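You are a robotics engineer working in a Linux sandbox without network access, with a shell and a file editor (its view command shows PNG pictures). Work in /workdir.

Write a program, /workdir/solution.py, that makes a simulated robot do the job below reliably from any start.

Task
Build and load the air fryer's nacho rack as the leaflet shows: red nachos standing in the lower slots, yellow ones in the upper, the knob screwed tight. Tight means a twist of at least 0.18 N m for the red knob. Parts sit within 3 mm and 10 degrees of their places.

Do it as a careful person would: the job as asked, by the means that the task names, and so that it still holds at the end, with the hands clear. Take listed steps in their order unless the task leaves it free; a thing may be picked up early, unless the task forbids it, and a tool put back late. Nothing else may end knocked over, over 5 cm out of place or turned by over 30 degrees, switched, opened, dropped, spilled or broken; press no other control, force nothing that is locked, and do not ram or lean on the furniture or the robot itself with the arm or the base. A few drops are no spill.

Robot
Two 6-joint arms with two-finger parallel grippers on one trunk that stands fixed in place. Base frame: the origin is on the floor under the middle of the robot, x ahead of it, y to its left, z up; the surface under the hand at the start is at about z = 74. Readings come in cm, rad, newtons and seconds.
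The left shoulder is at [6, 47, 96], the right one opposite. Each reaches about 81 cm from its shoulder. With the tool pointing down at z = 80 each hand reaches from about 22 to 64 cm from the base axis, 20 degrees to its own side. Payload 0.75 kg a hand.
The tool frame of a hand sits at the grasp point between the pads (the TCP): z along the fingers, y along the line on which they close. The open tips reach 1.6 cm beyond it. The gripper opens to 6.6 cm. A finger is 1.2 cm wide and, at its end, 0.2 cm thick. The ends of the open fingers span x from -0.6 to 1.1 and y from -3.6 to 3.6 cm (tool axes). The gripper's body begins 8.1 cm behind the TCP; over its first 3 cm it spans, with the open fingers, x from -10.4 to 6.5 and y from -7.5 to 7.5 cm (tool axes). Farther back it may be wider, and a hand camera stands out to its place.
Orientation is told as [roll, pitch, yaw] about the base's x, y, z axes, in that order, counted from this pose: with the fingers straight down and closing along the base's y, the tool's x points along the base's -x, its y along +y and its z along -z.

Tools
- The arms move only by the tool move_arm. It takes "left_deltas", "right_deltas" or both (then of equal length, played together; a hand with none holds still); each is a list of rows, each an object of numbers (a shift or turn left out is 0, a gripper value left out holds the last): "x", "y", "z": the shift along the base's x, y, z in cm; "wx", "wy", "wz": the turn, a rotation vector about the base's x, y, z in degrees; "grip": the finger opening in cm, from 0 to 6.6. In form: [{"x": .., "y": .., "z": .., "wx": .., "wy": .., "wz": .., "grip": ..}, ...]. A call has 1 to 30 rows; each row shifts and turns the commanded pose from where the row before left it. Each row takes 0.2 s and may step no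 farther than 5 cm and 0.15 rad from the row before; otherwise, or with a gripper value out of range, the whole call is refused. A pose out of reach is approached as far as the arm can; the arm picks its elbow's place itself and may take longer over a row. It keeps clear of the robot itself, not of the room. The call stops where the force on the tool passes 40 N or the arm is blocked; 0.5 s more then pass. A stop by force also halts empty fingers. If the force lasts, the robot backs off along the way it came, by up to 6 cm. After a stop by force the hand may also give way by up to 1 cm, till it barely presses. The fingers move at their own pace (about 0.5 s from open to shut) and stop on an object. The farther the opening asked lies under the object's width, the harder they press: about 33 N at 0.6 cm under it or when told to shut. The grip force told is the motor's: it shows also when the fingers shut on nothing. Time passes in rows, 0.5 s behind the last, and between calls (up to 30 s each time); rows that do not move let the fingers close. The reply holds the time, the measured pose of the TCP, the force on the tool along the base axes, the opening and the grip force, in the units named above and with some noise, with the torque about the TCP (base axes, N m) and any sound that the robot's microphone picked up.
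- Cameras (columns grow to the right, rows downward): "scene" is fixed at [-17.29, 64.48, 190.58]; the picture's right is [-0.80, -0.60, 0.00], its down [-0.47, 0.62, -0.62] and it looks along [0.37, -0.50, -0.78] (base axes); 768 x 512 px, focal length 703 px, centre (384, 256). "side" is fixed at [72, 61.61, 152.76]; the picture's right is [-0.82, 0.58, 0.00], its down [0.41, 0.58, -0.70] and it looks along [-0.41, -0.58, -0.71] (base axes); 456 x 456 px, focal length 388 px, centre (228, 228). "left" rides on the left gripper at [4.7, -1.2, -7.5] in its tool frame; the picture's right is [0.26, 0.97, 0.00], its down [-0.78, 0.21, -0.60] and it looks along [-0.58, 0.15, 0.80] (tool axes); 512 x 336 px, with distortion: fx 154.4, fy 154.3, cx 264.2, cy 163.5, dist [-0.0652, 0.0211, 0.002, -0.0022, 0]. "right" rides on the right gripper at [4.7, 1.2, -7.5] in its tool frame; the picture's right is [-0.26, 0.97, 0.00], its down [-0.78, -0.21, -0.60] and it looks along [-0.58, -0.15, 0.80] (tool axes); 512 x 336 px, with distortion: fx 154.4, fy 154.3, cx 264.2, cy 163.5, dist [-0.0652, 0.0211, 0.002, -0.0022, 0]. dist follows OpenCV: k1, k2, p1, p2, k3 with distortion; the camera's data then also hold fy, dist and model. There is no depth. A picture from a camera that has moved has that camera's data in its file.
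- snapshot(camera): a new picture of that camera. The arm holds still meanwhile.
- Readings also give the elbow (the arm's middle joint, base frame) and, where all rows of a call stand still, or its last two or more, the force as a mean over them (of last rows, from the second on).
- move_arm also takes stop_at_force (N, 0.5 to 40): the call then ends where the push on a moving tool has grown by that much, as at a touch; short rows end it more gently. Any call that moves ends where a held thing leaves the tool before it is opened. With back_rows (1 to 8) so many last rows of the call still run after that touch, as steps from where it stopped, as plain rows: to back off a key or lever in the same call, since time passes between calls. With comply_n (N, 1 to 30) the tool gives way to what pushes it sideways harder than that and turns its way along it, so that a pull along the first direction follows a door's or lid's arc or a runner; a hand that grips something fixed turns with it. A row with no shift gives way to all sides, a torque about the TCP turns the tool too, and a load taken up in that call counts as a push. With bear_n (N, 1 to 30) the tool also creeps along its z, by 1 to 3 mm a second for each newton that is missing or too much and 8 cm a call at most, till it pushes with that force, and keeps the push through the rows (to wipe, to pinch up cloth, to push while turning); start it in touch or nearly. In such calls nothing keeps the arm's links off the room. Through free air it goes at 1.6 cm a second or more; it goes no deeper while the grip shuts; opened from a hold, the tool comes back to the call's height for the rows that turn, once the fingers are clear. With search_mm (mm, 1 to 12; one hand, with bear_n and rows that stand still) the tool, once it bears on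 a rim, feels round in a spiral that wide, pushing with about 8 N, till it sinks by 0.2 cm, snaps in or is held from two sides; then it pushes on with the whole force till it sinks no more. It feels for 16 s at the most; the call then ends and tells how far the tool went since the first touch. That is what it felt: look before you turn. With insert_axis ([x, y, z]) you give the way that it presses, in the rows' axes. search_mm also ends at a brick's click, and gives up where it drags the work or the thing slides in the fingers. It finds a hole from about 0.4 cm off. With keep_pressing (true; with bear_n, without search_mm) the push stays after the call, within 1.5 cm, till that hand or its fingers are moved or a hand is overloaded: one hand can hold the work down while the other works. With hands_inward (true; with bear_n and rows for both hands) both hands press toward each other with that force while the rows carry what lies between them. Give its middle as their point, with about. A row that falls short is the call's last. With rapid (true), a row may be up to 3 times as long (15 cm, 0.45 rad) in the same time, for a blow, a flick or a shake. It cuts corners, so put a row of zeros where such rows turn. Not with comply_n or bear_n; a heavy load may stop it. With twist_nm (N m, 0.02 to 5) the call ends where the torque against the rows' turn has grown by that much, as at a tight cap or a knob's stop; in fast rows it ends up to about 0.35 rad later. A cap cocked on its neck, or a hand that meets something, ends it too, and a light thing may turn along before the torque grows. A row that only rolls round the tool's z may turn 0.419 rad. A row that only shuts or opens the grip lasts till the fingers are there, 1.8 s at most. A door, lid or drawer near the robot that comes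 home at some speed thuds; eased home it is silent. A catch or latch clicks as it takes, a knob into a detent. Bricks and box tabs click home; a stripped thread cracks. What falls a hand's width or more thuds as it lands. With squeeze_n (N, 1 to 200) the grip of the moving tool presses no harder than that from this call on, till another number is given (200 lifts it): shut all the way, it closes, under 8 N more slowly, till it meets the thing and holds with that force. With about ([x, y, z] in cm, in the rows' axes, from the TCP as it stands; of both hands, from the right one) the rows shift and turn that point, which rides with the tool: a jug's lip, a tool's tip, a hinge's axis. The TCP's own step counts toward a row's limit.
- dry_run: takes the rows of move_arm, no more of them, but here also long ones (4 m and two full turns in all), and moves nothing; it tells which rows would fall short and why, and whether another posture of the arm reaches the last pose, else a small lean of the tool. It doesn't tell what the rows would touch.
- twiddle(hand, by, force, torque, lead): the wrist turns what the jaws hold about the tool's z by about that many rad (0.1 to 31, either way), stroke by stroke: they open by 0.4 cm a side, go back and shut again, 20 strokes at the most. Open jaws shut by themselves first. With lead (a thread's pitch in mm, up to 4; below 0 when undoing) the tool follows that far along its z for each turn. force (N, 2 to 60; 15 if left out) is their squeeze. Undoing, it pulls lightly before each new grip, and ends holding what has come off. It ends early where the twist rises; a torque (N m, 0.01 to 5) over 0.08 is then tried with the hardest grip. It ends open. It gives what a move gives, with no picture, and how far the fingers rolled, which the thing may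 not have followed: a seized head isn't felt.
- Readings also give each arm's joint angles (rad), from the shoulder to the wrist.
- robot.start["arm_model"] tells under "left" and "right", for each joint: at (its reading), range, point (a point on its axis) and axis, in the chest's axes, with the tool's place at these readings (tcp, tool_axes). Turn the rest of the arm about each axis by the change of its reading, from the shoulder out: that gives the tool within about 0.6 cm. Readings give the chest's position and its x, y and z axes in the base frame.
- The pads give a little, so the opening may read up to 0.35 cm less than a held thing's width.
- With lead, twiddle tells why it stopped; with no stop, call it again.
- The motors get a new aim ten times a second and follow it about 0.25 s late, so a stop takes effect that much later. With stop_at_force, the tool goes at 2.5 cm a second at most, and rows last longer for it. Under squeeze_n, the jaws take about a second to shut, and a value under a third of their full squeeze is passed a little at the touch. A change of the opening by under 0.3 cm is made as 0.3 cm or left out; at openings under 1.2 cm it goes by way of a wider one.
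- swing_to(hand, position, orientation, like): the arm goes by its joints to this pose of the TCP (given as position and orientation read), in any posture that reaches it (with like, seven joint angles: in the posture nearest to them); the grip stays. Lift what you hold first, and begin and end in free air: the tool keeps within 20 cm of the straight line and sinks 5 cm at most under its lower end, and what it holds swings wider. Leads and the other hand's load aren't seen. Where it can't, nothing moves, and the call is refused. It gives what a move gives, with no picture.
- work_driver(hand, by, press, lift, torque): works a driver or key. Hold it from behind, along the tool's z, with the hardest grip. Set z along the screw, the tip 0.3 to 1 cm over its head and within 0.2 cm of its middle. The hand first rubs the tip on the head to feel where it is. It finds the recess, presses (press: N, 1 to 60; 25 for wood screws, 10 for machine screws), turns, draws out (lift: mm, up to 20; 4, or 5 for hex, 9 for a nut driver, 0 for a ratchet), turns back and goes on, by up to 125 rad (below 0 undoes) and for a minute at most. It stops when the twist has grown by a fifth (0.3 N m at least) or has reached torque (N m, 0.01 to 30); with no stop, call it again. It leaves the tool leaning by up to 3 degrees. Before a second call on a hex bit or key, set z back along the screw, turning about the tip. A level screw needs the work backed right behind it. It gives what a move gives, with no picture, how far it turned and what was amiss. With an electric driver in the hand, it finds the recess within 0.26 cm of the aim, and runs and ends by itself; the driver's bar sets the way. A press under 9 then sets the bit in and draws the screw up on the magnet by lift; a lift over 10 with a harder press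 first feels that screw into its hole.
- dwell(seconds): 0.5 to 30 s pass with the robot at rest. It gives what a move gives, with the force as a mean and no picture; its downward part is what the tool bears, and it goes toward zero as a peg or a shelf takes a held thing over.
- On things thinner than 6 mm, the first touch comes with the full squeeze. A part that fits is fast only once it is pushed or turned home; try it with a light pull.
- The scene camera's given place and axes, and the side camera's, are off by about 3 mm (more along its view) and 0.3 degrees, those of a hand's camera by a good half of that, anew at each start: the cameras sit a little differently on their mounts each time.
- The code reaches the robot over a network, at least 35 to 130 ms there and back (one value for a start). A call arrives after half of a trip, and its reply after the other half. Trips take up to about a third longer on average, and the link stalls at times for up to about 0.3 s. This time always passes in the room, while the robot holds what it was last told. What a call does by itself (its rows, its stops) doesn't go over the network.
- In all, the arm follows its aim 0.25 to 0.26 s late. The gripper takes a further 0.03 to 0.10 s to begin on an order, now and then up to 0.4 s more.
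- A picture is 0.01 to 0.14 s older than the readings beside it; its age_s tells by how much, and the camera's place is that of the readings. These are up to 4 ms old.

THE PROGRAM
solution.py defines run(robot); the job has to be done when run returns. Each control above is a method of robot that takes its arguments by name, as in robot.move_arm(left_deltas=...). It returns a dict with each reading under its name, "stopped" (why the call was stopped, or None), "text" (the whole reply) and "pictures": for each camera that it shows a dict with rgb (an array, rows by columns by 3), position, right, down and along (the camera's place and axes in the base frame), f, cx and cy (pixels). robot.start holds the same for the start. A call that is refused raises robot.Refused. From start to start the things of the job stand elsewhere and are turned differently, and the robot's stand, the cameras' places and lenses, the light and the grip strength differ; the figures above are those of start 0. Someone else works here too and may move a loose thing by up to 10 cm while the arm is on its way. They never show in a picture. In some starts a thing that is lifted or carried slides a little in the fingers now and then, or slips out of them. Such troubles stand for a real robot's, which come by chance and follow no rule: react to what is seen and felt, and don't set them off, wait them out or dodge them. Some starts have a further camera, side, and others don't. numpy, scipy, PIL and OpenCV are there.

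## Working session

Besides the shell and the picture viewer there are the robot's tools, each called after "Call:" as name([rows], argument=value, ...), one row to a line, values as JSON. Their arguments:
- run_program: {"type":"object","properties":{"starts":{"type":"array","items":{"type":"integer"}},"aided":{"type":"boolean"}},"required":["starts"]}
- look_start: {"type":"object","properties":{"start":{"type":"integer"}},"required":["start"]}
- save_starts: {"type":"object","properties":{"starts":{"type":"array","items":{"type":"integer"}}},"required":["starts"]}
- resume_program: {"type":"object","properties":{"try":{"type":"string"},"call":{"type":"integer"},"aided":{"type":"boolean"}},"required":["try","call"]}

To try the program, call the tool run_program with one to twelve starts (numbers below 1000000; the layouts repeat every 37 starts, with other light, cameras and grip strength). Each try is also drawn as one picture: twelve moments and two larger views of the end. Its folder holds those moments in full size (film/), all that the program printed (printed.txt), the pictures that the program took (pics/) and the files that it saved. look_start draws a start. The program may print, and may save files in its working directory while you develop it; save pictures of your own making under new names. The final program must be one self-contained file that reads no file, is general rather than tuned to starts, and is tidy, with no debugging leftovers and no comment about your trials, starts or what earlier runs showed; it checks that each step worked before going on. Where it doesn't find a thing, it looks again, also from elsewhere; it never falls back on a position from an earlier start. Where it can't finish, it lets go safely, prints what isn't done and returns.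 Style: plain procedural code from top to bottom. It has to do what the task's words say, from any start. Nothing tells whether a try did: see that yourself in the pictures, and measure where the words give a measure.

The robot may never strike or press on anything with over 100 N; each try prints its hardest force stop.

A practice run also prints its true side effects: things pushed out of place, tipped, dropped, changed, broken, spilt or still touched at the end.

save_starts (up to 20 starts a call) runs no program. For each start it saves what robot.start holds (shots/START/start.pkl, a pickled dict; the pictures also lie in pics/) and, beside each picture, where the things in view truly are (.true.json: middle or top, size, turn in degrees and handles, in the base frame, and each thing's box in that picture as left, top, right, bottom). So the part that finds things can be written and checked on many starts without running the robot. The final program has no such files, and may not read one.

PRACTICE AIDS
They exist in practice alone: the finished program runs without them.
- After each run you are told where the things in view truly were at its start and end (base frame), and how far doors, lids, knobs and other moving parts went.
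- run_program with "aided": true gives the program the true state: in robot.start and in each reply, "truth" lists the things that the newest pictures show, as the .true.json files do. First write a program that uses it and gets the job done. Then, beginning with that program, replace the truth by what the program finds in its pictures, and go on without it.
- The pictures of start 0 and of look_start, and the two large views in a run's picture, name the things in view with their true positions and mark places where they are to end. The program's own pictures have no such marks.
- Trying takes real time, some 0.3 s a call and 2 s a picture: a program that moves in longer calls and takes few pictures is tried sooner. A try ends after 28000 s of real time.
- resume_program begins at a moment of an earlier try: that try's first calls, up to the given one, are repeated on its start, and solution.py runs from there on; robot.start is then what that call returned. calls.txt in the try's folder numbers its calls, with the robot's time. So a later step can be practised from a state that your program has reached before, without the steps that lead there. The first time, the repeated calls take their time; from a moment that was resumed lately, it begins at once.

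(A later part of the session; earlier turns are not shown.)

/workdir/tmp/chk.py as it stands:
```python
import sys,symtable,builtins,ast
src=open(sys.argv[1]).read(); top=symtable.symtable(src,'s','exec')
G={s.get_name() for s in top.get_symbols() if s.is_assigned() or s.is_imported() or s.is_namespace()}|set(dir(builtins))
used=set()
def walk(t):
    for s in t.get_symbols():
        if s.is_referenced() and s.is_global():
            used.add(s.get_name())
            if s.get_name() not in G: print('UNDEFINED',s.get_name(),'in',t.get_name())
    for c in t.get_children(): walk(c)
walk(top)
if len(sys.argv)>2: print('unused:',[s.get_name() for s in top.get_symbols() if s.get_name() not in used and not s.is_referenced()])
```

Call:
run_program(starts=[0], aided=true)

```text
start 0: the program ran to its end; ended at 207 s after 142 calls; force stops 0; side effects: nr rack1 is still touched; picture: runs/022_start0/film.png
truly, at the start (base frame, cm): black drip pan middle [47.0, -3.0, 79.1], turned -90.0 degrees; round slotted rack middle [45.4, 17.8, 75.0], turned -90.0 degrees; round slotted rack middle [46.2, -24.8, 75.0], turned 82.0 degrees; black riser middle [29.5, -22.1, 75.8], turned -97.0 degrees; red chilli nacho middle [28.4, 35.7, 77.5], turned -88.0 degrees; red chilli nacho middle [34.6, 35.9, 77.5], turned -88.0 degrees; red chilli nacho middle [37.7, 36.0, 77.5], turned -88.0 degrees; red chilli nacho middle [47.0, 36.4, 77.5], turned -88.0 degrees; red chilli nacho middle [40.3, -40.7, 77.5], turned -92.0 degrees; red chilli nacho middle [49.6, -40.9, 77.5], turned -92.0 degrees; red chilli nacho middle [52.7, -41.0, 77.5], turned -92.0 degrees; red chilli nacho middle [58.9, -41.2, 77.5], turned -92.0 degrees; yellow corn nacho middle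 [31.5, 35.8, 77.5], turned -88.0 degrees; yellow corn nacho middle [40.8, 36.2, 77.5], turned -88.0 degrees; yellow corn nacho middle [43.9, 36.3, 77.5], turned -88.0 degrees; yellow corn nacho middle [50.1, 36.5, 77.5], turned -88.0 degrees
truly, at the end (base frame, cm): black drip pan middle [33.9, -1.9, 79.1], turned -82.0 degrees; round slotted rack middle [45.4, 17.8, 75.0], turned -90.0 degrees; round slotted rack middle [45.0, -30.4, 101.2], turned 56.0 degrees; black riser middle [29.5, -22.1, 75.8], turned -97.0 degrees; red chilli nacho middle [28.4, 35.7, 77.5], turned -88.0 degrees; red chilli nacho middle [34.6, 35.9, 77.5], turned -88.0 degrees; red chilli nacho middle [37.7, 36.0, 77.5], turned -88.0 degrees; red chilli nacho middle [47.0, 36.4, 77.5], turned -88.0 degrees; red chilli nacho middle [40.3, -40.7, 77.5], turned -92.0 degrees; red chilli nacho middle [49.6, -40.9, 77.5], turned -92.0 degrees; red chilli nacho middle [52.7, -41.0, 77.5], turned -92.0 degrees; red chilli nacho middle [58.9, -41.2, 77.5], turned -92.0 degrees; yellow corn nacho middle [31.5, 35.8, 77.5], turned -88.0 degrees; yellow corn nacho middle [40.8, 36.2, 77.5], turned -88.0 degrees; yellow corn nacho middle [43.9, 36.3, 77.5], turned -88.0 degrees; yellow corn nacho middle [50.1, 36.5, 77.5], turned -88.0 degrees
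UNFINISHED the riser was not found
```

```bash
cd /workdir && grep -v '  see ' runs/022_start0/out.txt | cut -c1-150 | head -90
```

```text
agree [-5.35 17.25]
MARK survey 49 t 86.1
pan route [[46.7, -2.1], [33.9, 0.3]] [54.41 54.9 ] right
  refit pan [46.8  -1.98 74.    0.    0.01  0.  ] 0.65 81
  post [46.56 -1.96 74.    0.    0.01  0.  ] 0.7 14
  lower 56 0.6 [ 1.2 -0.3  2.5  0.1 -0.  -0.2] [-8.5 -8.   2. ] 2.99
  lower 57 0.18 [ 0.  -0.1  1.3  0.1 -0.1  0.1] [3.3 2.8 3.1] 2.99
  lower 58 0.13 [-0.3  0.1 -0.  -0.  -0.   0.2] [-11.6 -12.8   1.3] 2.99
  took pan 1.09 [-0.3  0.1 -0.  -0.2  0.   0.2]
slide right [ 46.46  -2.21  82.69  -0.   -14.    50.  ] [ 33.75   0.07  82.67  -0.   -14.    60.  ]
  slid [ 5.6 -4.  -0.7 -0.3 -0.3 -1. ] [12.1 15.1 -6.4] 1.07
pan route [[34.5, -0.2]] [55.1  54.84] right
MARK pan 62 t 105.3
  refit pan [34.76  0.07 73.91 -0.    0.    8.84] 0.7 92
  post [34.59  0.01 73.91 -0.    0.    8.84] 0.6 12
  lower 69 0.6 [-0.9  0.   4.3 -0.1  0.   0.1] [0.5 1.1 4. ] 2.96
  lower 70 0.43 [-0.6 -1.3 -1.7 -0.5  0.4  0.1] [ -6.9 -10.2   2.9] 2.96
  took pan 1.07 [-0.9 -0.8 -1.8 -0.3  0.5  0.1]
feel [60.09 82.59 37.59] [1.07 0.88 0.99] 5 0.06925283846701975
  refit pan [34.86  0.04 73.89 -0.01 -0.    5.  ] 0.73 101
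  post [34.84  0.1  73.89 -0.01 -0.    5.  ] 0.55 11
  refit rack [ 46.39 -23.83  74.05  -0.01  -0.    -6.83] 0.87 216
  square [np.float64(0.65), np.float64(0.1)]
put rack right 31.7 [ 46.39 -23.83  76.67   0.     0.    30.  ] [34.84  0.1  77.26  0.    0.   41.83]
  lower 88 0.15 [ 1.4  1.8  9.1  0.5  0.1 -0.3] [-5.7 -4.6  4.6] 4.37
  lower 89 0.18 [-0.4 -0.5  6.5 -0.1  0.1  0. ] [3. 1. 3.] 4.37
  lower 90 0.6 [-0.7 -0.3  0.5 -0.2  0.2  0.1] [1.4 1.1 4.2] 4.37
  took rack 2.34 [-0.7 -0.2 -0.  -0.2  0.1 -0. ]
  refit rack [35.12 -0.05 85.58  0.15 -0.5   5.4 ] 0.67 177
  in hand [ 0.08  0.03  0.06  0.23 -0.39  0.39]
  lower 94 0.15 [ 0.7 -0.  12.4 -0.2  0.   0.1] [-11.6 -20.1  -2.9] 2.34
  lower 95 0.68 [-0.6 -0.2  4.3 -0.2 -0.1  0.1] [3.4 5.2 2.1] 2.34
  lower 96 0.43 [-0.2  0.6  2.3  0.2 -0.2  0. ] [3.1 3.4 2.5] 2.34
  lower 97 0.23 [ 0.3 -0.1  0.  -0.1 -0.1 -0.1] [-3.6 -4.3  0.2] 2.34
  lower 98 0.4 [-0.7  0.3  9.3 -0.2  0.4  0. ] [1.5 3.9 2.5] 2.34
  lower 99 0.58 [ 0.6 -0.5  3.9  0.1  0.2 -0. ] [2.1 3.8 2.6] 2.34
  lower 100 0.39 [ 0.5 -0.   2.1  0.1 -0.   0.1] [1.8 3.3 3. ] 2.34
  lower 101 0.21 [ 0.   0.2  1.2  0.1 -0.2  0.2] [2.  2.1 3.2] 2.34
  lower 102 0.12 [-1.2 -0.3 -2.  -0.3  0.2 -0.1] [-10.1 -15.9  -1.5] 2.34
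  lower 103 0.3 [-0.7  0.4  7.2  0.1  0.  -0.1] [-0.4  1.5  5.1] 2.34
  lower 104 0.3 [-0.6  0.5  4.8  0.1  0.  -0.1] [-0.1  3.5  3.4] 2.34
  lower 105 0.3 [-0.2  0.5  0.8 -0.   0.1  0.3] [-1.2  2.2  3.7] 2.34
  lower 106 0.2 [-0.2  0.4 -0.9 -0.  -0.1  0.2] [0.  3.2 3.7] 2.34
  lower 107 0.9 [-0.5  0.3 60.8  0.1 -0.1 -0.2] [0.5 2.2 2.8] 2.34
  lower 108 0.9 [-0.1  0.1 52.   0.2  0.3  0.1] [-0.7  3.9  3.1] 2.34
  lower 109 0.9 [-0.2  0.3 42.9 -0.  -0.1 -0. ] [-0.6  3.5  3.7] 2.34
  lower 110 0.9 [-0.1  0.2 34.2  0.2 -0.3 -0. ] [0.4 3.3 3.4] 2.34
  lower 111 0.9 [ 0.1  0.4 25.7  0.1 -0.   0.3] [-4.7 -2.9  2.3] 2.34
  lower 112 0.9 [ 0.6 -0.2 16.6 -0.  -0.1 -0.2] [-0.9  3.4  3.1] 2.34
  lower 113 0.9 [ 0.6 -0.6  7.5  0.  -0.1 -0.3] [2.  5.4 3. ] 2.34
  lower 114 0.75 [0.5 0.1 6.9 0.1 0.  0.2] [-13.9 -21.1  10.4] 2.34
wiggle 114 0.6 0.15 [0.5 0.1 6.9 0.1 0.  0.2]
  lower 116 0.15 [ 1.4  0.8  6.3  0.2 -0.3 -0. ] [ 3.1  4.2 11.5] 2.34
  lower 117 0.15 [ 1.1  0.4  6.3  0.2 -0.2  0.4] [ 9.6 16.6 13.7] 2.34
  lower 118 0.63 [ 1.2  0.5  6.2  0.3 -0.2  0.4] [ 4.5  6.8 18.6] 2.34
wiggle 118 0.6 0.25 [ 1.2  0.5  6.2  0.3 -0.2  0.4]
  lower 120 0.31 [ 0.7 -0.2  3.   0.1  0.   0.3] [ -9.7 -17.2  14.3] 2.34
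  lower 121 0.3 [ 1.1  0.9  2.7 -0.  -0.4  0.3] [-11.2 -17.7  19.3] 2.34
  lower 122 0.21 [ 1.5  0.8  0.4  0.4 -0.3  0.1] [-2.1 -4.5 16.9] 2.37
  lower 123 0.04 [ 1.5  0.8  0.4  0.2 -0.1 -0. ] [ -6.4 -12.9  15.8] 2.34
  lower 124 0.16 [ 1.5  0.7  0.5  0.2 -0.1 -0. ] [ 5.3  4.4 18.3] 2.34
  lower 125 0.14 [ 1.5  0.6  0.4  0.4 -0.3 -0. ] [11.2 13.7 19. ] 2.34
  lower 126 0.04 [ 1.1  0.1  0.3  0.3 -0.2 -0.3] [ 0.6 -3.6 14.1] 2.34
  lower 127 0.03 [ 1.1  0.1  0.2 -0.2  0.2 -0.2] [ 1.5 -3.4 12.8] 2.34
  lower 128 0.41 [ 1.1  0.   0.1  0.3 -0.1 -0. ] [11.8 13.1 22.6] 2.34
MARK rack 130 t 189.4
stack [35.48  0.05 74.6   0.17 -0.5  23.15] 0.14615384615384616 38 [34.84  0.1  73.89 -0.01 -0.    5.  ]
UNFINISHED the riser was not found
```

```bash
cd /workdir && ls && wc -l src/*.py && cat mk.sh
```

```text
dev_base.py
mk.sh
pics
runs
shots
solution.py
src
start0
tmp
  253 src/a_arm.py
  260 src/b_see.py
   37 src/c_cal.py
  264 src/d_find.py
   58 src/dev.py
  215 src/e_hand.py
  109 src/f_stack.py
 1196 total
#!/bin/bash
# usage: mk.sh experiment.py  (dev build)  |  mk.sh  (final build)
cd /workdir
if [ -n "$1" ]; then cat src/[a-z]_*.py | sed 's/^def run(robot)/def real_run(robot)/' | cat - src/dev.py "$@" > solution.py
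else cat src/[a-z]_*.py | grep -v '#DEV' > solution.py; fi
python3 tmp/chk.py solution.py
```

```bash
cd /workdir && cat src/a_arm.py src/dev.py
```

```text
from types import SimpleNamespace

import cv2
import numpy as np
from scipy.ndimage import gaussian_filter, map_coordinates
from scipy.optimize import least_squares
from scipy.spatial.transform import Rotation

# Lengths are in cm, angles in rad, poses are 4 x 4 matrices in the base frame.
DEG = np.pi / 180
UPPER_ARM, FOREARM, HAND = 30.585, 30.0, 19.98
REACH = 58.0
WIDE = 6.6
DOWN = np.diag([-1.0, 1.0, -1.0, 1.0])

job = SimpleNamespace()


class Unfinished(Exception):
    """The job cannot go on."""


class Dropped(Exception):
    """A held thing has left the fingers."""


def need(condition, message):
    if not condition:
        raise Unfinished(message)


# ---------------------------------------------------------------- geometry

def shift(x=0.0, y=0.0, z=0.0):
    pose = np.eye(4)
    pose[:3, 3] = x, y, z
    return pose


def turn(x=0.0, y=0.0, z=0.0):
    pose = np.eye(4)
    pose[:3, :3] = cv2.Rodrigues(np.array([x, y, z], float))[0]
    return pose


def placed(x, y, z, yaw=0.0):
    return shift(x, y, z) @ turn(z=yaw)


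def nudge(six):
    return shift(*six[:3]) @ turn(*six[3:])


def turn_of(pose):
    return Rotation.from_matrix(pose[:3, :3]).as_rotvec()


def gap(a, b):
    """Shift and turn from pose a to pose b, along the base's axes."""
    return np.r_[b[:3, 3] - a[:3, 3], turn_of(b @ inv(a))]


def inv(pose):
    return np.linalg.inv(pose)


def apply(pose, points):
    return np.asarray(points, float) @ pose[:3, :3].T + pose[:3, 3]


def yaw_of(pose):
    return np.arctan2(-pose[0, 1], pose[1, 1])


def wrap(angle, period=2 * np.pi):
    return (angle + period / 2) % period - period / 2


def apart(a, b):
    return np.hypot(a[0] - b[0], a[1] - b[1])


def bearing(a, b):
    return np.arctan2(b[1] - a[1], b[0] - a[0])


def heading(angle):
    return np.array([np.cos(angle), np.sin(angle), 0.0])


def tool_at(point, yaw, lean=0.0):
    """Fingers down at the point, the camera looking along yaw, the tips leaning that way."""
    return placed(*point, yaw) @ turn(y=-lean) @ DOWN


# ---------------------------------------------------------------- the arms

def forward(arm, q):
    return (shift(*arm.shoulder) @ turn(z=q[0]) @ turn(y=q[1]) @ shift(z=UPPER_ARM) @ turn(y=q[2])
            @ shift(z=FOREARM) @ turn(z=q[3]) @ turn(y=q[4]) @ turn(z=q[5]) @ shift(z=HAND))


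def wrist(arm, pose):
    return pose[:3, 3] - HAND * pose[:3, 2] - arm.shoulder


def inverse(arm, pose):
    w = wrist(arm, pose)
    waist = np.arctan2(w[1], w[0])
    elbow = np.arccos(np.clip((w @ w - UPPER_ARM ** 2 - FOREARM ** 2) / (2 * UPPER_ARM * FOREARM), -1, 0.96))
    lift = np.arctan2(np.hypot(w[0], w[1]), w[2]) - np.arctan2(FOREARM * np.sin(elbow),
                                                              UPPER_ARM + FOREARM * np.cos(elbow))
    m = (turn(z=waist) @ turn(y=lift + elbow)).T[:3, :3] @ pose[:3, :3]
    return np.array([waist, lift, elbow, np.arctan2(m[1, 2], m[0, 2]), np.arccos(m[2, 2]),
                     np.arctan2(m[2, 1], -m[2, 0])])


def reaches(arm, pose, reach=REACH):
    return np.linalg.norm(wrist(arm, pose)) <= reach


def read_pose(arm, reply):
    pose = shift(*reply[arm.side + "_position"])
    pose[:3, :3] = Rotation.from_euler("xyz", reply[arm.side + "_orientation"]).as_matrix()
    return pose @ DOWN


def take(reply):
    for arm in job.arms:
        arm.q = inverse(arm, read_pose(arm, reply))
        arm.opening = reply[arm.side + "_opening"]
        arm.force = np.array(reply[arm.side + "_contact_force"], float)
    return reply


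def where(arm):
    """The true pose of the tool: the readings, corrected by the calibration."""
    return forward(arm, arm.q + arm.offsets)


def aim(arm, q, play):
    """The command that holds the joints at q; each joint trails it by its band of friction."""
    stretch = UPPER_ARM * np.sin(q[1]) + FOREARM * np.sin(q[1] + q[2])
    band = np.array([2.3, 4.5 + 0.31 * stretch, 6.0, 3.2, 3.6, 2.2])
    sag = np.array([0, -0.31 * stretch, 0, 0, 0, 0])
    return forward(arm, q + (play * band + sag) / 1000)


def drive(arm, poses, rest=0, **options):
    """Lead the tool through true poses, one for each row. Returns why it stopped, if it did."""
    q, play, rows = arm.q, arm.play, []
    for pose in poses:
        goal = inverse(arm, pose) - arm.offsets
        after = np.clip(play + (goal - q) / 0.0008, -1, 1)
        if goal[4] < 0.25 or abs(goal[3]) > 1.9 or abs(goal[5]) > 3.0 or goal[2] < 0.33: print('POSTURE', DEV.n, goal / DEG) #DEV
        step = gap(aim(arm, q, play), aim(arm, goal, after))
        parts = int(max(np.linalg.norm(step[:3]) / 4.9, np.linalg.norm(step[3:]) / 0.145)) + 1
        values = np.r_[step[:3], step[3:] / DEG] / parts
        rows += [dict(zip(("x", "y", "z", "wx", "wy", "wz"), values.tolist()))] * parts
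        q, play = goal, after
    rows += [{}] * rest
    before = arm.q, arm.play #DEV
    arm.play = play
    for first in range(0, len(rows), 30):
        reply = take(job.robot.move_arm(**{arm.side + "_deltas": rows[first:first + 30]}, **options))
        if reply["stopped"]:
            print('STOPPED', DEV.n, reply['stopped'][:150], arm.q[2]) #DEV
            arm.play = np.zeros(6)
        if arm.holding and arm.opening < 0.4 * arm.holding:
            print('DROPPED', DEV.n, arm.holding, where(arm)[:3, 3]) #DEV
            arm.holding = 0.0
            raise Dropped()
        if reply["stopped"]:
            return reply["stopped"]
    DEV.drives.append((DEV.n, arm.side, *before, q, play, arm.q, len(poses), rest)) #DEV
    return None


def line(arm, start, end, speed):
    """Poses along a straight line, easing in and out; the wrist never rolls through its stop."""
    ends = []
    for pose in (start, end):
        facing = bearing(arm.shoulder, pose[:3, 3])
        yaw = facing + wrap(yaw_of(pose) - facing)
        ends.append(np.r_[pose[:3, 3], yaw, turn_of(turn(z=-yaw) @ pose @ DOWN)])
    change = ends[1] - ends[0]
    length = max(np.linalg.norm(change[:3]), 22 * np.linalg.norm(change[3:]))
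    count = int(length / (0.2 * speed) * 1.3) + 1
    t = np.arange(1, count + 1) / count
    return [placed(*v[:4]) @ turn(*v[4:]) @ DOWN
            for v in ends[0] + np.outer(t - 0.1 * np.sin(2 * np.pi * t), change)]


def glide(arm, *stops, speed=16.0, **options):
    poses = [where(arm)]
    for stop in stops:
        poses += line(arm, poses[-1], stop, speed)
    return drive(arm, poses[1:], **options)


def lower(arm, pose, step=0.4, push=0.6):
    """Go straight down to the pose in short, corrected steps. Returns how far above it something held the tool.

    The shoulder is never reversed on the way, since its friction would spoil the aim.
    """
    held, left = 0.0, where(arm)[2, 3] - pose[2, 3]
    for _ in range(50):
        aside = apart(where(arm)[:3, 3], pose[:3, 3])
        if held > push or left < -0.1 or (left < 0.08 and aside < 0.1):
            break
        ask = max(min(step if aside < 0.08 + 0.1 * left else 0.15, left), 0.0)
        while inverse(arm, shift(z=left - ask) @ pose)[1] < arm.q[1] + arm.offsets[1] and ask < 1.0:
            ask += 0.03
        if glide(arm, shift(z=left - ask) @ pose, speed=6.0):
            break
        gone = left - (where(arm)[2, 3] - pose[2, 3])
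        left -= gone
        held = held + ask - gone if gone < 0.4 * ask else 0.0
        if VERBOSE: print('  lower', DEV.n, round(ask, 2), err(arm, pose), arm.force, arm.opening) #DEV
    return where(arm)[2, 3] - pose[2, 3]


def wiggle(arm, radius, twist):
    """Stir the fingers' ends round from the wrist, turning them to and fro, so that a held part finds its way in."""
    start, t = where(arm), np.arange(1, 25) / 24
    size = np.sin(np.pi * t) * radius / HAND
    return drive(arm, [shift(*start[:3, 3]) @ turn(z=twist * np.sin(2 * np.pi * u)) @ shift(*-start[:3, 3]) @ start
                       @ shift(z=-HAND) @ turn(a * np.cos(8 * np.pi * u), a * np.sin(8 * np.pi * u)) @ shift(z=HAND)
                       for u, a in zip(t, size)])


def open_to(arm, opening):
    arm.holding = 0.0
    if abs(arm.opening - opening) > 0.15:
        take(job.robot.move_arm(**{arm.side + "_deltas": [{"grip": float(opening)}]}))


def shut_on(arm, width):
    """Shut the fingers. Returns whether they hold a thing of about that width."""
    take(job.robot.move_arm(**{arm.side + "_deltas": [{"grip": 0.0}]}))
    arm.holding = width if max(width - 0.45, 0.4 * width) < arm.opening < width + 0.3 else 0.0
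    return arm.holding > 0


def new_arm(side, start):
    shoulder = np.add(start["chest position"], start["arm_model"][side]["point"][1])
    arm = SimpleNamespace(side=side, shoulder=shoulder, offsets=np.zeros(6), play=np.zeros(6), holding=0.0,
                          tint=table_tint(start["pictures"][side]))
    arm.mount = inv(read_pose(arm, start)) @ camera_pose(start["pictures"][side])
    arm.lens = arm.mount
    return arm


# ---- development wrapper (never part of the final program)
import pickle, base64, zlib, time
np.set_printoptions(precision=2, suppress=True, linewidth=160)
VERBOSE = False
DEV = SimpleNamespace(drives=[], n=0, log=[], moves=[], marks={}, last=None, truth=None)
class Spy:
    def __init__(s, robot): s._r = robot; s.Refused = robot.Refused; s.start = robot.start
    def __getattr__(s, name):
        f = getattr(s._r, name)
        def call(**kw):
            out = f(**kw); DEV.n += 1
            if name == 'snapshot':
                DEV.truth = out.get('truth')
                import sys
                fr = sys._getframe(1); tag = []
                while fr and len(tag) < 4: tag.append(fr.f_code.co_name); fr = fr.f_back
                arm = [a for a in job.arms if a.side == kw['camera']]
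                DEV.log.append(dict(n=DEV.n, cam=kw['camera'], pic=dict(out['pictures'][kw['camera']]), truth=out.get('truth'), tag='<'.join(tag[1:]),
                                    job=freeze(('robot', 'floor'))))
            else:
                DEV.last = out
                DEV.moves.append((DEV.n, name, kw, {k: v for k, v in out.items() if k not in ('pictures', 'truth')}))
            return out
        return call
def freeze(skip):
    keep = [getattr(a, 'views', None) for a in job.arms]
    for a in job.arms: a.views = None
    out = pickle.dumps({k: v for k, v in vars(job).items() if k not in skip})
    for a, v in zip(job.arms, keep): a.views = v
    return out
def mark(name):
    f = job.floor; small = SimpleNamespace(points=f.points[0, 0], edge=(f.edge * 4).clip(0, 100).astype(np.int8), room=(f.room * 4).clip(-100, 100).astype(np.int8), n=len(f.points))
    DEV.marks[name] = (DEV.n, base64.b64encode(zlib.compress(pickle.dumps((freeze(('robot', 'floor')), small)))).decode())
    print('MARK', name, DEV.n, 't', DEV.last and DEV.last['clock'])
def restore(robot, n, blob):
    state, f = pickle.loads(zlib.decompress(base64.b64decode(blob))); vars(job).update(pickle.loads(state)); job.robot = robot; DEV.n = n
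    half = (f.n - 1) / 2 * CELL; job.floor = SimpleNamespace(points=grid(f.points + half, half, CELL, job.table), edge=f.edge / 4, room=f.room / 4)
def dump():
    open("out.txt", "w").write("\n".join(OUT) + "\n")
    pickle.dump(DEV.log, open('log.pkl', 'wb')); pickle.dump(DEV.moves, open('mov.pkl', 'wb')); pickle.dump(DEV.marks, open('marks.pkl', 'wb'))
    pickle.dump(DEV.drives, open('drives.pkl', 'wb'))
    if hasattr(DEV, 'extra'): pickle.dump(DEV.extra, open('extra.pkl', 'wb'))
def err(arm, pose):
    e = gap(pose, where(arm)); return np.r_[e[:3] * 10, e[3:] / DEG].round(1)
def six(p): return np.r_[p[:3, 3], turn_of(turn(z=-yaw_of(p)) @ p)[:2] / DEG, yaw_of(p) / DEG]
import builtins
OUT = []
def print(*a):
    line = " ".join(str(x) for x in a); OUT.append(line)
    if line.startswith(("UNFIN", "DROP", "STOP", "!")): builtins.print(line[:160])
def run(robot):
    try: experiment(Spy(robot))
    except Unfinished as e: print("UNFINISHED", e)
    finally: dump()
def truth(name):
    T = DEV.truth['things'] if isinstance(DEV.truth, dict) else DEV.truth
    return [t for t in T or [] if name in t['name']]
def brief(reply): return ' | '.join(l for l in reply['text'].split('\n') if not l.startswith(('left', 'right', 'chest', 'clock', 'stops so')))
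```

```bash
cd /workdir && cat src/b_see.py src/c_cal.py
```

```text
# ---------------------------------------------------------------- pictures

UNSEEN, BLUE, WOOD, RED, DARK, GREY = range(6)
CELL = 0.4
TABLE_COLOUR = np.array([128.0, 147.0, 168.0])
FINGER = np.array([(x, y, z) for x, z, thick in ((0.75, 1.7, 0.4), (-0.7, 1.7, 0.4), (1.1, -0.5, 1.2), (1.7, -3.0, 3.4),
                                                  (2.2, -6.0, 3.6), (-2.2, -6.5, 3.6)) for y in (-0.03, thick)])


def camera_pose(picture):
    pose = shift(*picture["position"])
    pose[:3, :3] = Rotation.from_matrix(np.array([picture[k] for k in ("right", "down", "along")]).T).as_matrix()
    return pose


def project(view, points):
    local = apply(inv(view.pose), points)
    depth = np.maximum(local[..., 2], 0.05)
    x, y = np.clip(local[..., 0] / depth, -3, 3), np.clip(local[..., 1] / depth, -3, 3)
    k1, k2, p1, p2, k3 = view.dist
    r = x * x + y * y
    g = 1 + r * (k1 + r * (k2 + r * k3))
    x, y = x * g + 2 * p1 * x * y + p2 * (r + 2 * x * x), y * g + p1 * (r + 2 * y * y) + 2 * p2 * x * y
    return np.stack([x, y], -1) * view.focal + view.centre


def outline(view, body, spacing=2.5):
    """Points round the silhouette of a convex body, and the silhouette's direction at each."""
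    local = apply(inv(view.pose), body)
    flat = local[:, :2] / np.maximum(local[:, 2:], 0.05)
    corners = body[cv2.convexHull(flat.astype(np.float32), returnPoints=False).ravel()]
    sides = np.roll(corners, -1, 0) - corners
    pixels = project(view, corners)
    run = np.r_[0, np.cumsum(np.linalg.norm(np.roll(pixels, -1, 0) - pixels, axis=1) + 1e-9)]
    count = int(np.clip(run[-1] / spacing, 20, 240))
    at = np.interp((np.arange(count) + 0.5) / count * run[-1], run, np.arange(len(run)))
    k = at.astype(int)
    return corners[k] + sides[k] * (at - k)[:, None], sides[k] / np.linalg.norm(sides[k], axis=1)[:, None]


def cover(view, body):
    """The pixels that a convex body hides."""
    mask = np.zeros(view.rgb.shape[:2], np.uint8)
    cv2.fillPoly(mask, [np.rint(project(view, outline(view, body)[0])).astype(np.int32)], 1)
    return mask > 0


def grow(mask, cells):
    size = 2 * cells + 1
    return cv2.dilate(mask.astype(np.uint8), cv2.getStructuringElement(cv2.MORPH_ELLIPSE, (size, size))) > 0


def table_tint(picture):
    """The gains that give the table, the bluest large thing in the picture, its usual colour."""
    rgb = cv2.GaussianBlur(np.asarray(picture["rgb"], np.float32), (0, 0), 2).reshape(-1, 3)
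    rgb = rgb[rgb[:, 1] > 85]
    blueness = np.log(rgb[:, 2] + 1) - np.log(rgb[:, 0] + 1)
    return TABLE_COLOUR / np.median(rgb[blueness > np.percentile(blueness, 96) - 0.1], 0)


def make_view(arm, picture):
    """A picture of a hand's camera, with balanced colours and the camera's true pose."""
    rgb = np.asarray(picture["rgb"])
    view = SimpleNamespace(rgb=(rgb * arm.tint).astype(np.float32), dist=picture.get("dist", np.zeros(5)),
                           focal=np.array([picture["f"], picture.get("fy", picture["f"])]),
                           centre=np.array([picture["cx"], picture["cy"]]) - 0.5,
                           q=inverse(arm, camera_pose(picture) @ inv(arm.mount)))
    view.tool = forward(arm, view.q + arm.offsets)
    view.pose = view.tool @ arm.lens
    fingers = [cover(view, apply(view.tool, (FINGER + (0, arm.opening / 2, 0)) * (1, side, 1))) for side in (-1, 1)]
    view.clear = ~grow(fingers[0] | fingers[1], 2)
    return view


def look(arm):
    return make_view(arm, job.robot.snapshot(camera=arm.side)["pictures"][arm.side])


def labels(view):
    """The kind of colour of each pixel."""
    r, g, b = np.moveaxis(cv2.GaussianBlur(view.rgb, (0, 0), 0.7), 2, 0)
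    warm = r - b > 12 + 0.2 * r
    return np.select([~view.clear, warm & (r > 1.75 * g), warm, g < 80, b - r > 8 + 0.09 * g, g < 95],
                     [UNSEEN, RED, WOOD, DARK, BLUE, DARK], GREY).astype(np.uint8)


def sample(view, image, points):
    """The image's values at points of the room; NaN where the camera does not see them."""
    pixels = project(view, points).astype(np.float32)
    values = cv2.remap(np.where(view.clear, image, np.nan).astype(np.float32), pixels[..., 0], pixels[..., 1],
                       cv2.INTER_LINEAR, borderValue=np.nan)
    return np.where(apply(inv(view.pose), points)[..., 2] > 0.5, values, np.nan)


def grid(middle, half, cell, z):
    steps = np.arange(-round(half / cell), round(half / cell) + 1) * cell
    return np.stack(np.broadcast_arrays(middle[0] + steps[:, None], middle[1] + steps, z), -1)


def find_edges(view, image, bodies, width):
    """Where the image rises most steeply on the way out of each body, near its silhouette."""
    points, along = map(np.concatenate, zip(*[outline(view, body) for body in bodies]))
    pixels = project(view, points)
    normals = (project(view, points + 0.01 * along) - pixels)[:, ::-1] * (1, -1)
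    normals /= np.linalg.norm(normals, axis=1)[:, None] + 1e-12
    steps = np.arange(-width - 1.5, width + 1.51, 0.25)
    probes = pixels[:, None] + normals[:, None] * steps[:, None]
    profile = map_coordinates(image, [probes[..., 1], probes[..., 0]], order=1, cval=np.nan)
    seen = np.isfinite(profile).all(1)
    rise = np.nan_to_num(profile[:, 8:] - profile[:, :-8])
    steps = steps[4:-4]
    k = 2 + (rise * np.exp(-0.3 * (steps / width) ** 2))[:, 2:-2].argmax(1)
    before, peak, after = (rise[np.arange(len(k)), k + d] for d in (-2, 0, 2))
    found = seen & (peak > 7) & (peak >= np.maximum(before, after))
    offset = steps[k] + 0.25 * (before - after) / np.minimum(before - 2 * peak + after, -1e-6)
    return points[found], (pixels + normals * offset[:, None])[found], normals[found], seen.sum()


def fit(views, paint, bodies, pose, spread, widths=(6, 3, 2, 1.5)):
    """Fit a thing's pose to its edges in the views.

    paint(view) gives an image that is lower inside the bodies than outside, NaN where it must not
    be used. spread says how far the pose may be off, along and about the thing's own axes.
    Returns the pose, the share of the visible outline that lies on edges, and how many points do.
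    """
    images = [np.where(view.clear, gaussian_filter(paint(view), 0.6), np.nan) for view in views]
    spread, change = np.array(spread, float), np.zeros(6)
    for width in widths:
        now = pose @ nudge(change * spread)
        edges = [find_edges(view, image, [apply(now, body) for body in bodies], width)
                 for view, image in zip(views, images)]

        def misses(x):
            moved = pose @ nudge(x * spread) @ inv(now)
            return np.concatenate([((project(view, apply(moved, points)) - pixels) * normals).sum(1)
                                   for view, (points, pixels, normals, _) in zip(views, edges)])

        for _ in range(5):
            miss = misses(change)
            slope = np.array([misses(change + 1e-4 * e) - miss for e in np.eye(6)]).T / 1e-4
            weight = 1 / (1 + (miss / (0.25 * width)) ** 2) / (0.5 * width) ** 2
            change -= np.linalg.solve(slope.T * weight @ slope + np.eye(6), slope.T @ (weight * miss) + change)
    good = int((abs(misses(change)) < 0.7).sum())
    return pose @ nudge(change * spread), good / max(sum(edge[3] for edge in edges), 1), good


def ring(radius, z, count=40, x=0.0, y=0.0):
    angles = np.arange(count) * 2 * np.pi / count
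    return np.c_[x + radius * np.cos(angles), y + radius * np.sin(angles), np.full(count, z)]


def top_view(views, middle, half, z):
    """Colour kinds on a level plane, each cell taken from the camera most nearly above it."""
    points = grid(middle, half, CELL, z)
    kinds, nearest = np.zeros(points.shape[:2], np.uint8), np.full(points.shape[:2], np.inf)
    for view in views:
        pixels = project(view, points).astype(np.float32)
        seen = cv2.remap(labels(view), pixels[..., 0], pixels[..., 1], cv2.INTER_NEAREST)
        distance = apart(points.T, view.pose[:3, 3]).T
        better = (seen != UNSEEN) & (distance < nearest) & (apply(inv(view.pose), points)[..., 2] > 0.5)
        kinds[better], nearest[better] = seen[better], distance[better]
    return points, kinds


def stand_out(kinds, wanted, outside):
    """For each cell, how well a shape there has the wanted colours and bare table round it.

    outside holds the distance from the shape's rim for the cells round its middle, below 0 within it.
    """
    means = []
    for part, mask in ((outside < 0, np.isin(kinds, wanted)), ((outside > 0.3) & (outside < 2), kinds > BLUE)):
        kernel = (part / part.sum()).astype(np.float32)
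        share, total = (cv2.filter2D(m.astype(np.float32), -1, kernel, borderType=cv2.BORDER_CONSTANT)
                        for m in (kinds != UNSEEN, mask))
        means.append(np.where(share > 0.35, total / np.maximum(share, 0.35), np.nan))
    return np.nan_to_num(means[0] - 0.7 * means[1])


def find_discs(views, colour, radius, z, near, within):
    """The places near a point where a disc of that colour stands out from the table, best first."""
    points, kinds = top_view(views, near, within + radius + 2, z)
    score = stand_out(kinds, [colour], np.hypot(*grid((0, 0), radius + 2, CELL, 0).T[:2]) - radius)
    score *= apart(points.T, near).T <= within
    found = []
    while score.max() > 0.33 and len(found) < 6:
        found.append(points[np.unravel_index(score.argmax(), score.shape)])
        score *= apart(points.T, found[-1]).T > radius + 2
    return found


# ---------------------------------------------------------------- the racks

LEVEL = (1, 1, 0.06, 0.002, 0.002, 0.3)
PLATE = 0.27
HOLE_PLACES = [(r * np.cos(a), r * np.sin(a), size) for r, size in ((6.8, 0.733), (4.8, 0.575))
               for a in (22.5 + 45 * np.arange(8)) * DEG]
HOLES = [ring(size, PLATE, 16, x, y) for x, y, size in HOLE_PLACES]


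def rack_paint(view):
    return view.rgb[..., 0]


def match_holes(view, pose, within):
    """The shift and turn in its plane that best lay a rack's holes on dark spots."""
    cell = 0.15
    points = grid((0, 0), within + 7.5, cell, PLATE)
    image = sample(view, np.log(rack_paint(view) + 20), apply(pose, points))
    seen = np.isfinite(image)

    def blur(size):
        return gaussian_filter(np.nan_to_num(image), size / cell) / (gaussian_filter(seen * 1.0, size / cell) + 1e-6)

    spots = np.clip(blur(0.75) - blur(0.3), -0.1, 0.1) * seen
    middle, span = len(points) // 2, int(within / cell)
    best = (-np.inf, pose)
    for yaw in np.arange(-22.5, 22.5, 1.5) * DEG:
        cells = middle + np.rint(apply(turn(z=yaw), HOLE_PLACES)[:, :2] / cell).astype(int)
        score = sum(spots[i - span:i + span + 1, j - span:j + span + 1] for i, j in cells)
        i, j = np.unravel_index(score.argmax(), score.shape)
        if score[i, j] > best[0]:
            best = score[i, j], pose @ placed((i - span) * cell, (j - span) * cell, 0, yaw)
    return best[1]


def fit_rack(view, guess, spread=LEVEL):
    return fit([view], rack_paint, HOLES, guess, spread, (4, 3, 2, 1.5))


def see_rack_freely(view, near):
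    """A rack on the table as a camera of unknown tilt sees it, or None."""
    for middle in find_discs([view], GREY, 8.4, job.table + 0.5, near, 13)[:2]:
        guess = match_holes(view, shift(middle[0], middle[1], job.table), 1.2)
        for yaw in (0, 22.5 * DEG):
            pose, share, count = fit_rack(view, guess @ turn(z=yaw), (1, 1, 1, 0.08, 0.08, 0.05))
            if share > 0.55 and count > 50:
                return pose
    return None


def solve_calibration(arm, sights):
    """Fit the joints' offsets and the camera's seat so that all views show the rack in one place."""
    last = forward(arm, sights[-1][0] + arm.offsets) @ arm.lens @ sights[-1][1]
    doubt = np.r_[0.012, 0.015, 0.015, 0.06, 0.06, 0.06, [0.15] * 3, [0.004] * 3, 5, 5, 0.1, 1]

    def rack(x):
        return placed(last[0, 3] + x[12], last[1, 3] + x[13], job.table + x[14], yaw_of(last) + x[15])

    def errors(x):
        rows = np.array([gap(rack(x), forward(arm, q + x[:6]) @ arm.mount @ nudge(x[6:12]) @ seen)
                         for q, seen in sights])
        rows[:, 5] = wrap(rows[:, 5], 45 * DEG)
        return rows / (0.04, 0.04, 0.05, 0.004, 0.004, 0.002)

    x = doubt * least_squares(lambda u: np.r_[errors(u * doubt).ravel(), u], np.r_[arm.offsets, [0] * 10] / doubt,
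                              loss="soft_l1", f_scale=2).x
    arm.offsets, arm.lens = x[:6], arm.mount @ nudge(x[6:12])
    return rack(x), abs(errors(x)).max()


def vantage(arm, target, distance, yaw=None, lean=0.0):
    """A pose within reach from which the camera sees the target, clear of the fingers."""
    facing = bearing(arm.shoulder, target)
    yaw = facing if yaw is None else yaw
    back = shift(0.22 * distance - 4.7, 0, 7.5 - distance)
    while abs(wrap(yaw - facing)) < 40 * DEG and lean < 45 * DEG and not reaches(arm, tool_at(target, yaw, lean) @ back):
        lean += 2 * DEG
    pose = tool_at(target, yaw, lean) @ back
    while not reaches(arm, pose):
        pose = shift(*-0.5 * heading(facing)) @ pose
    return pose


CALIBRATION_VIEWS = ((0, 0, 24), (45, 0, 20), (85, 28, 19), (95, 0, 16), (15, 0, 15), (-40, 0, 18), (-85, 28, 19),
                     (-95, 0, 21), (-10, 0, 19))


def calibrate(arm, rack):
    """Look at a rack from many sides, to learn where the hand truly is. Returns the rack's pose."""
    sights = []
    for k in range(3 * len(CALIBRATION_VIEWS)):
        yaw, lean, distance = CALIBRATION_VIEWS[k % len(CALIBRATION_VIEWS)]
        middle = rack[:3, 3]
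        travel(arm, vantage(arm, middle, distance, bearing(arm.shoulder, middle) + yaw * DEG, lean * DEG), 6.0, rest=1)
        view = look(arm)
        seen = see_rack_freely(view, middle)
        if seen is None:
            continue
        sights.append((view.q, inv(view.pose) @ seen))
        rack, worst = solve_calibration(arm, sights)
        if worst > 2.5: print('cal', k, six(seen), worst) #DEV
        while worst > 6 and len(sights) > 1:
            sights.pop(0)
            rack, worst = solve_calibration(arm, sights)
        if len(sights) == len(CALIBRATION_VIEWS):
            return rack
    return None
```

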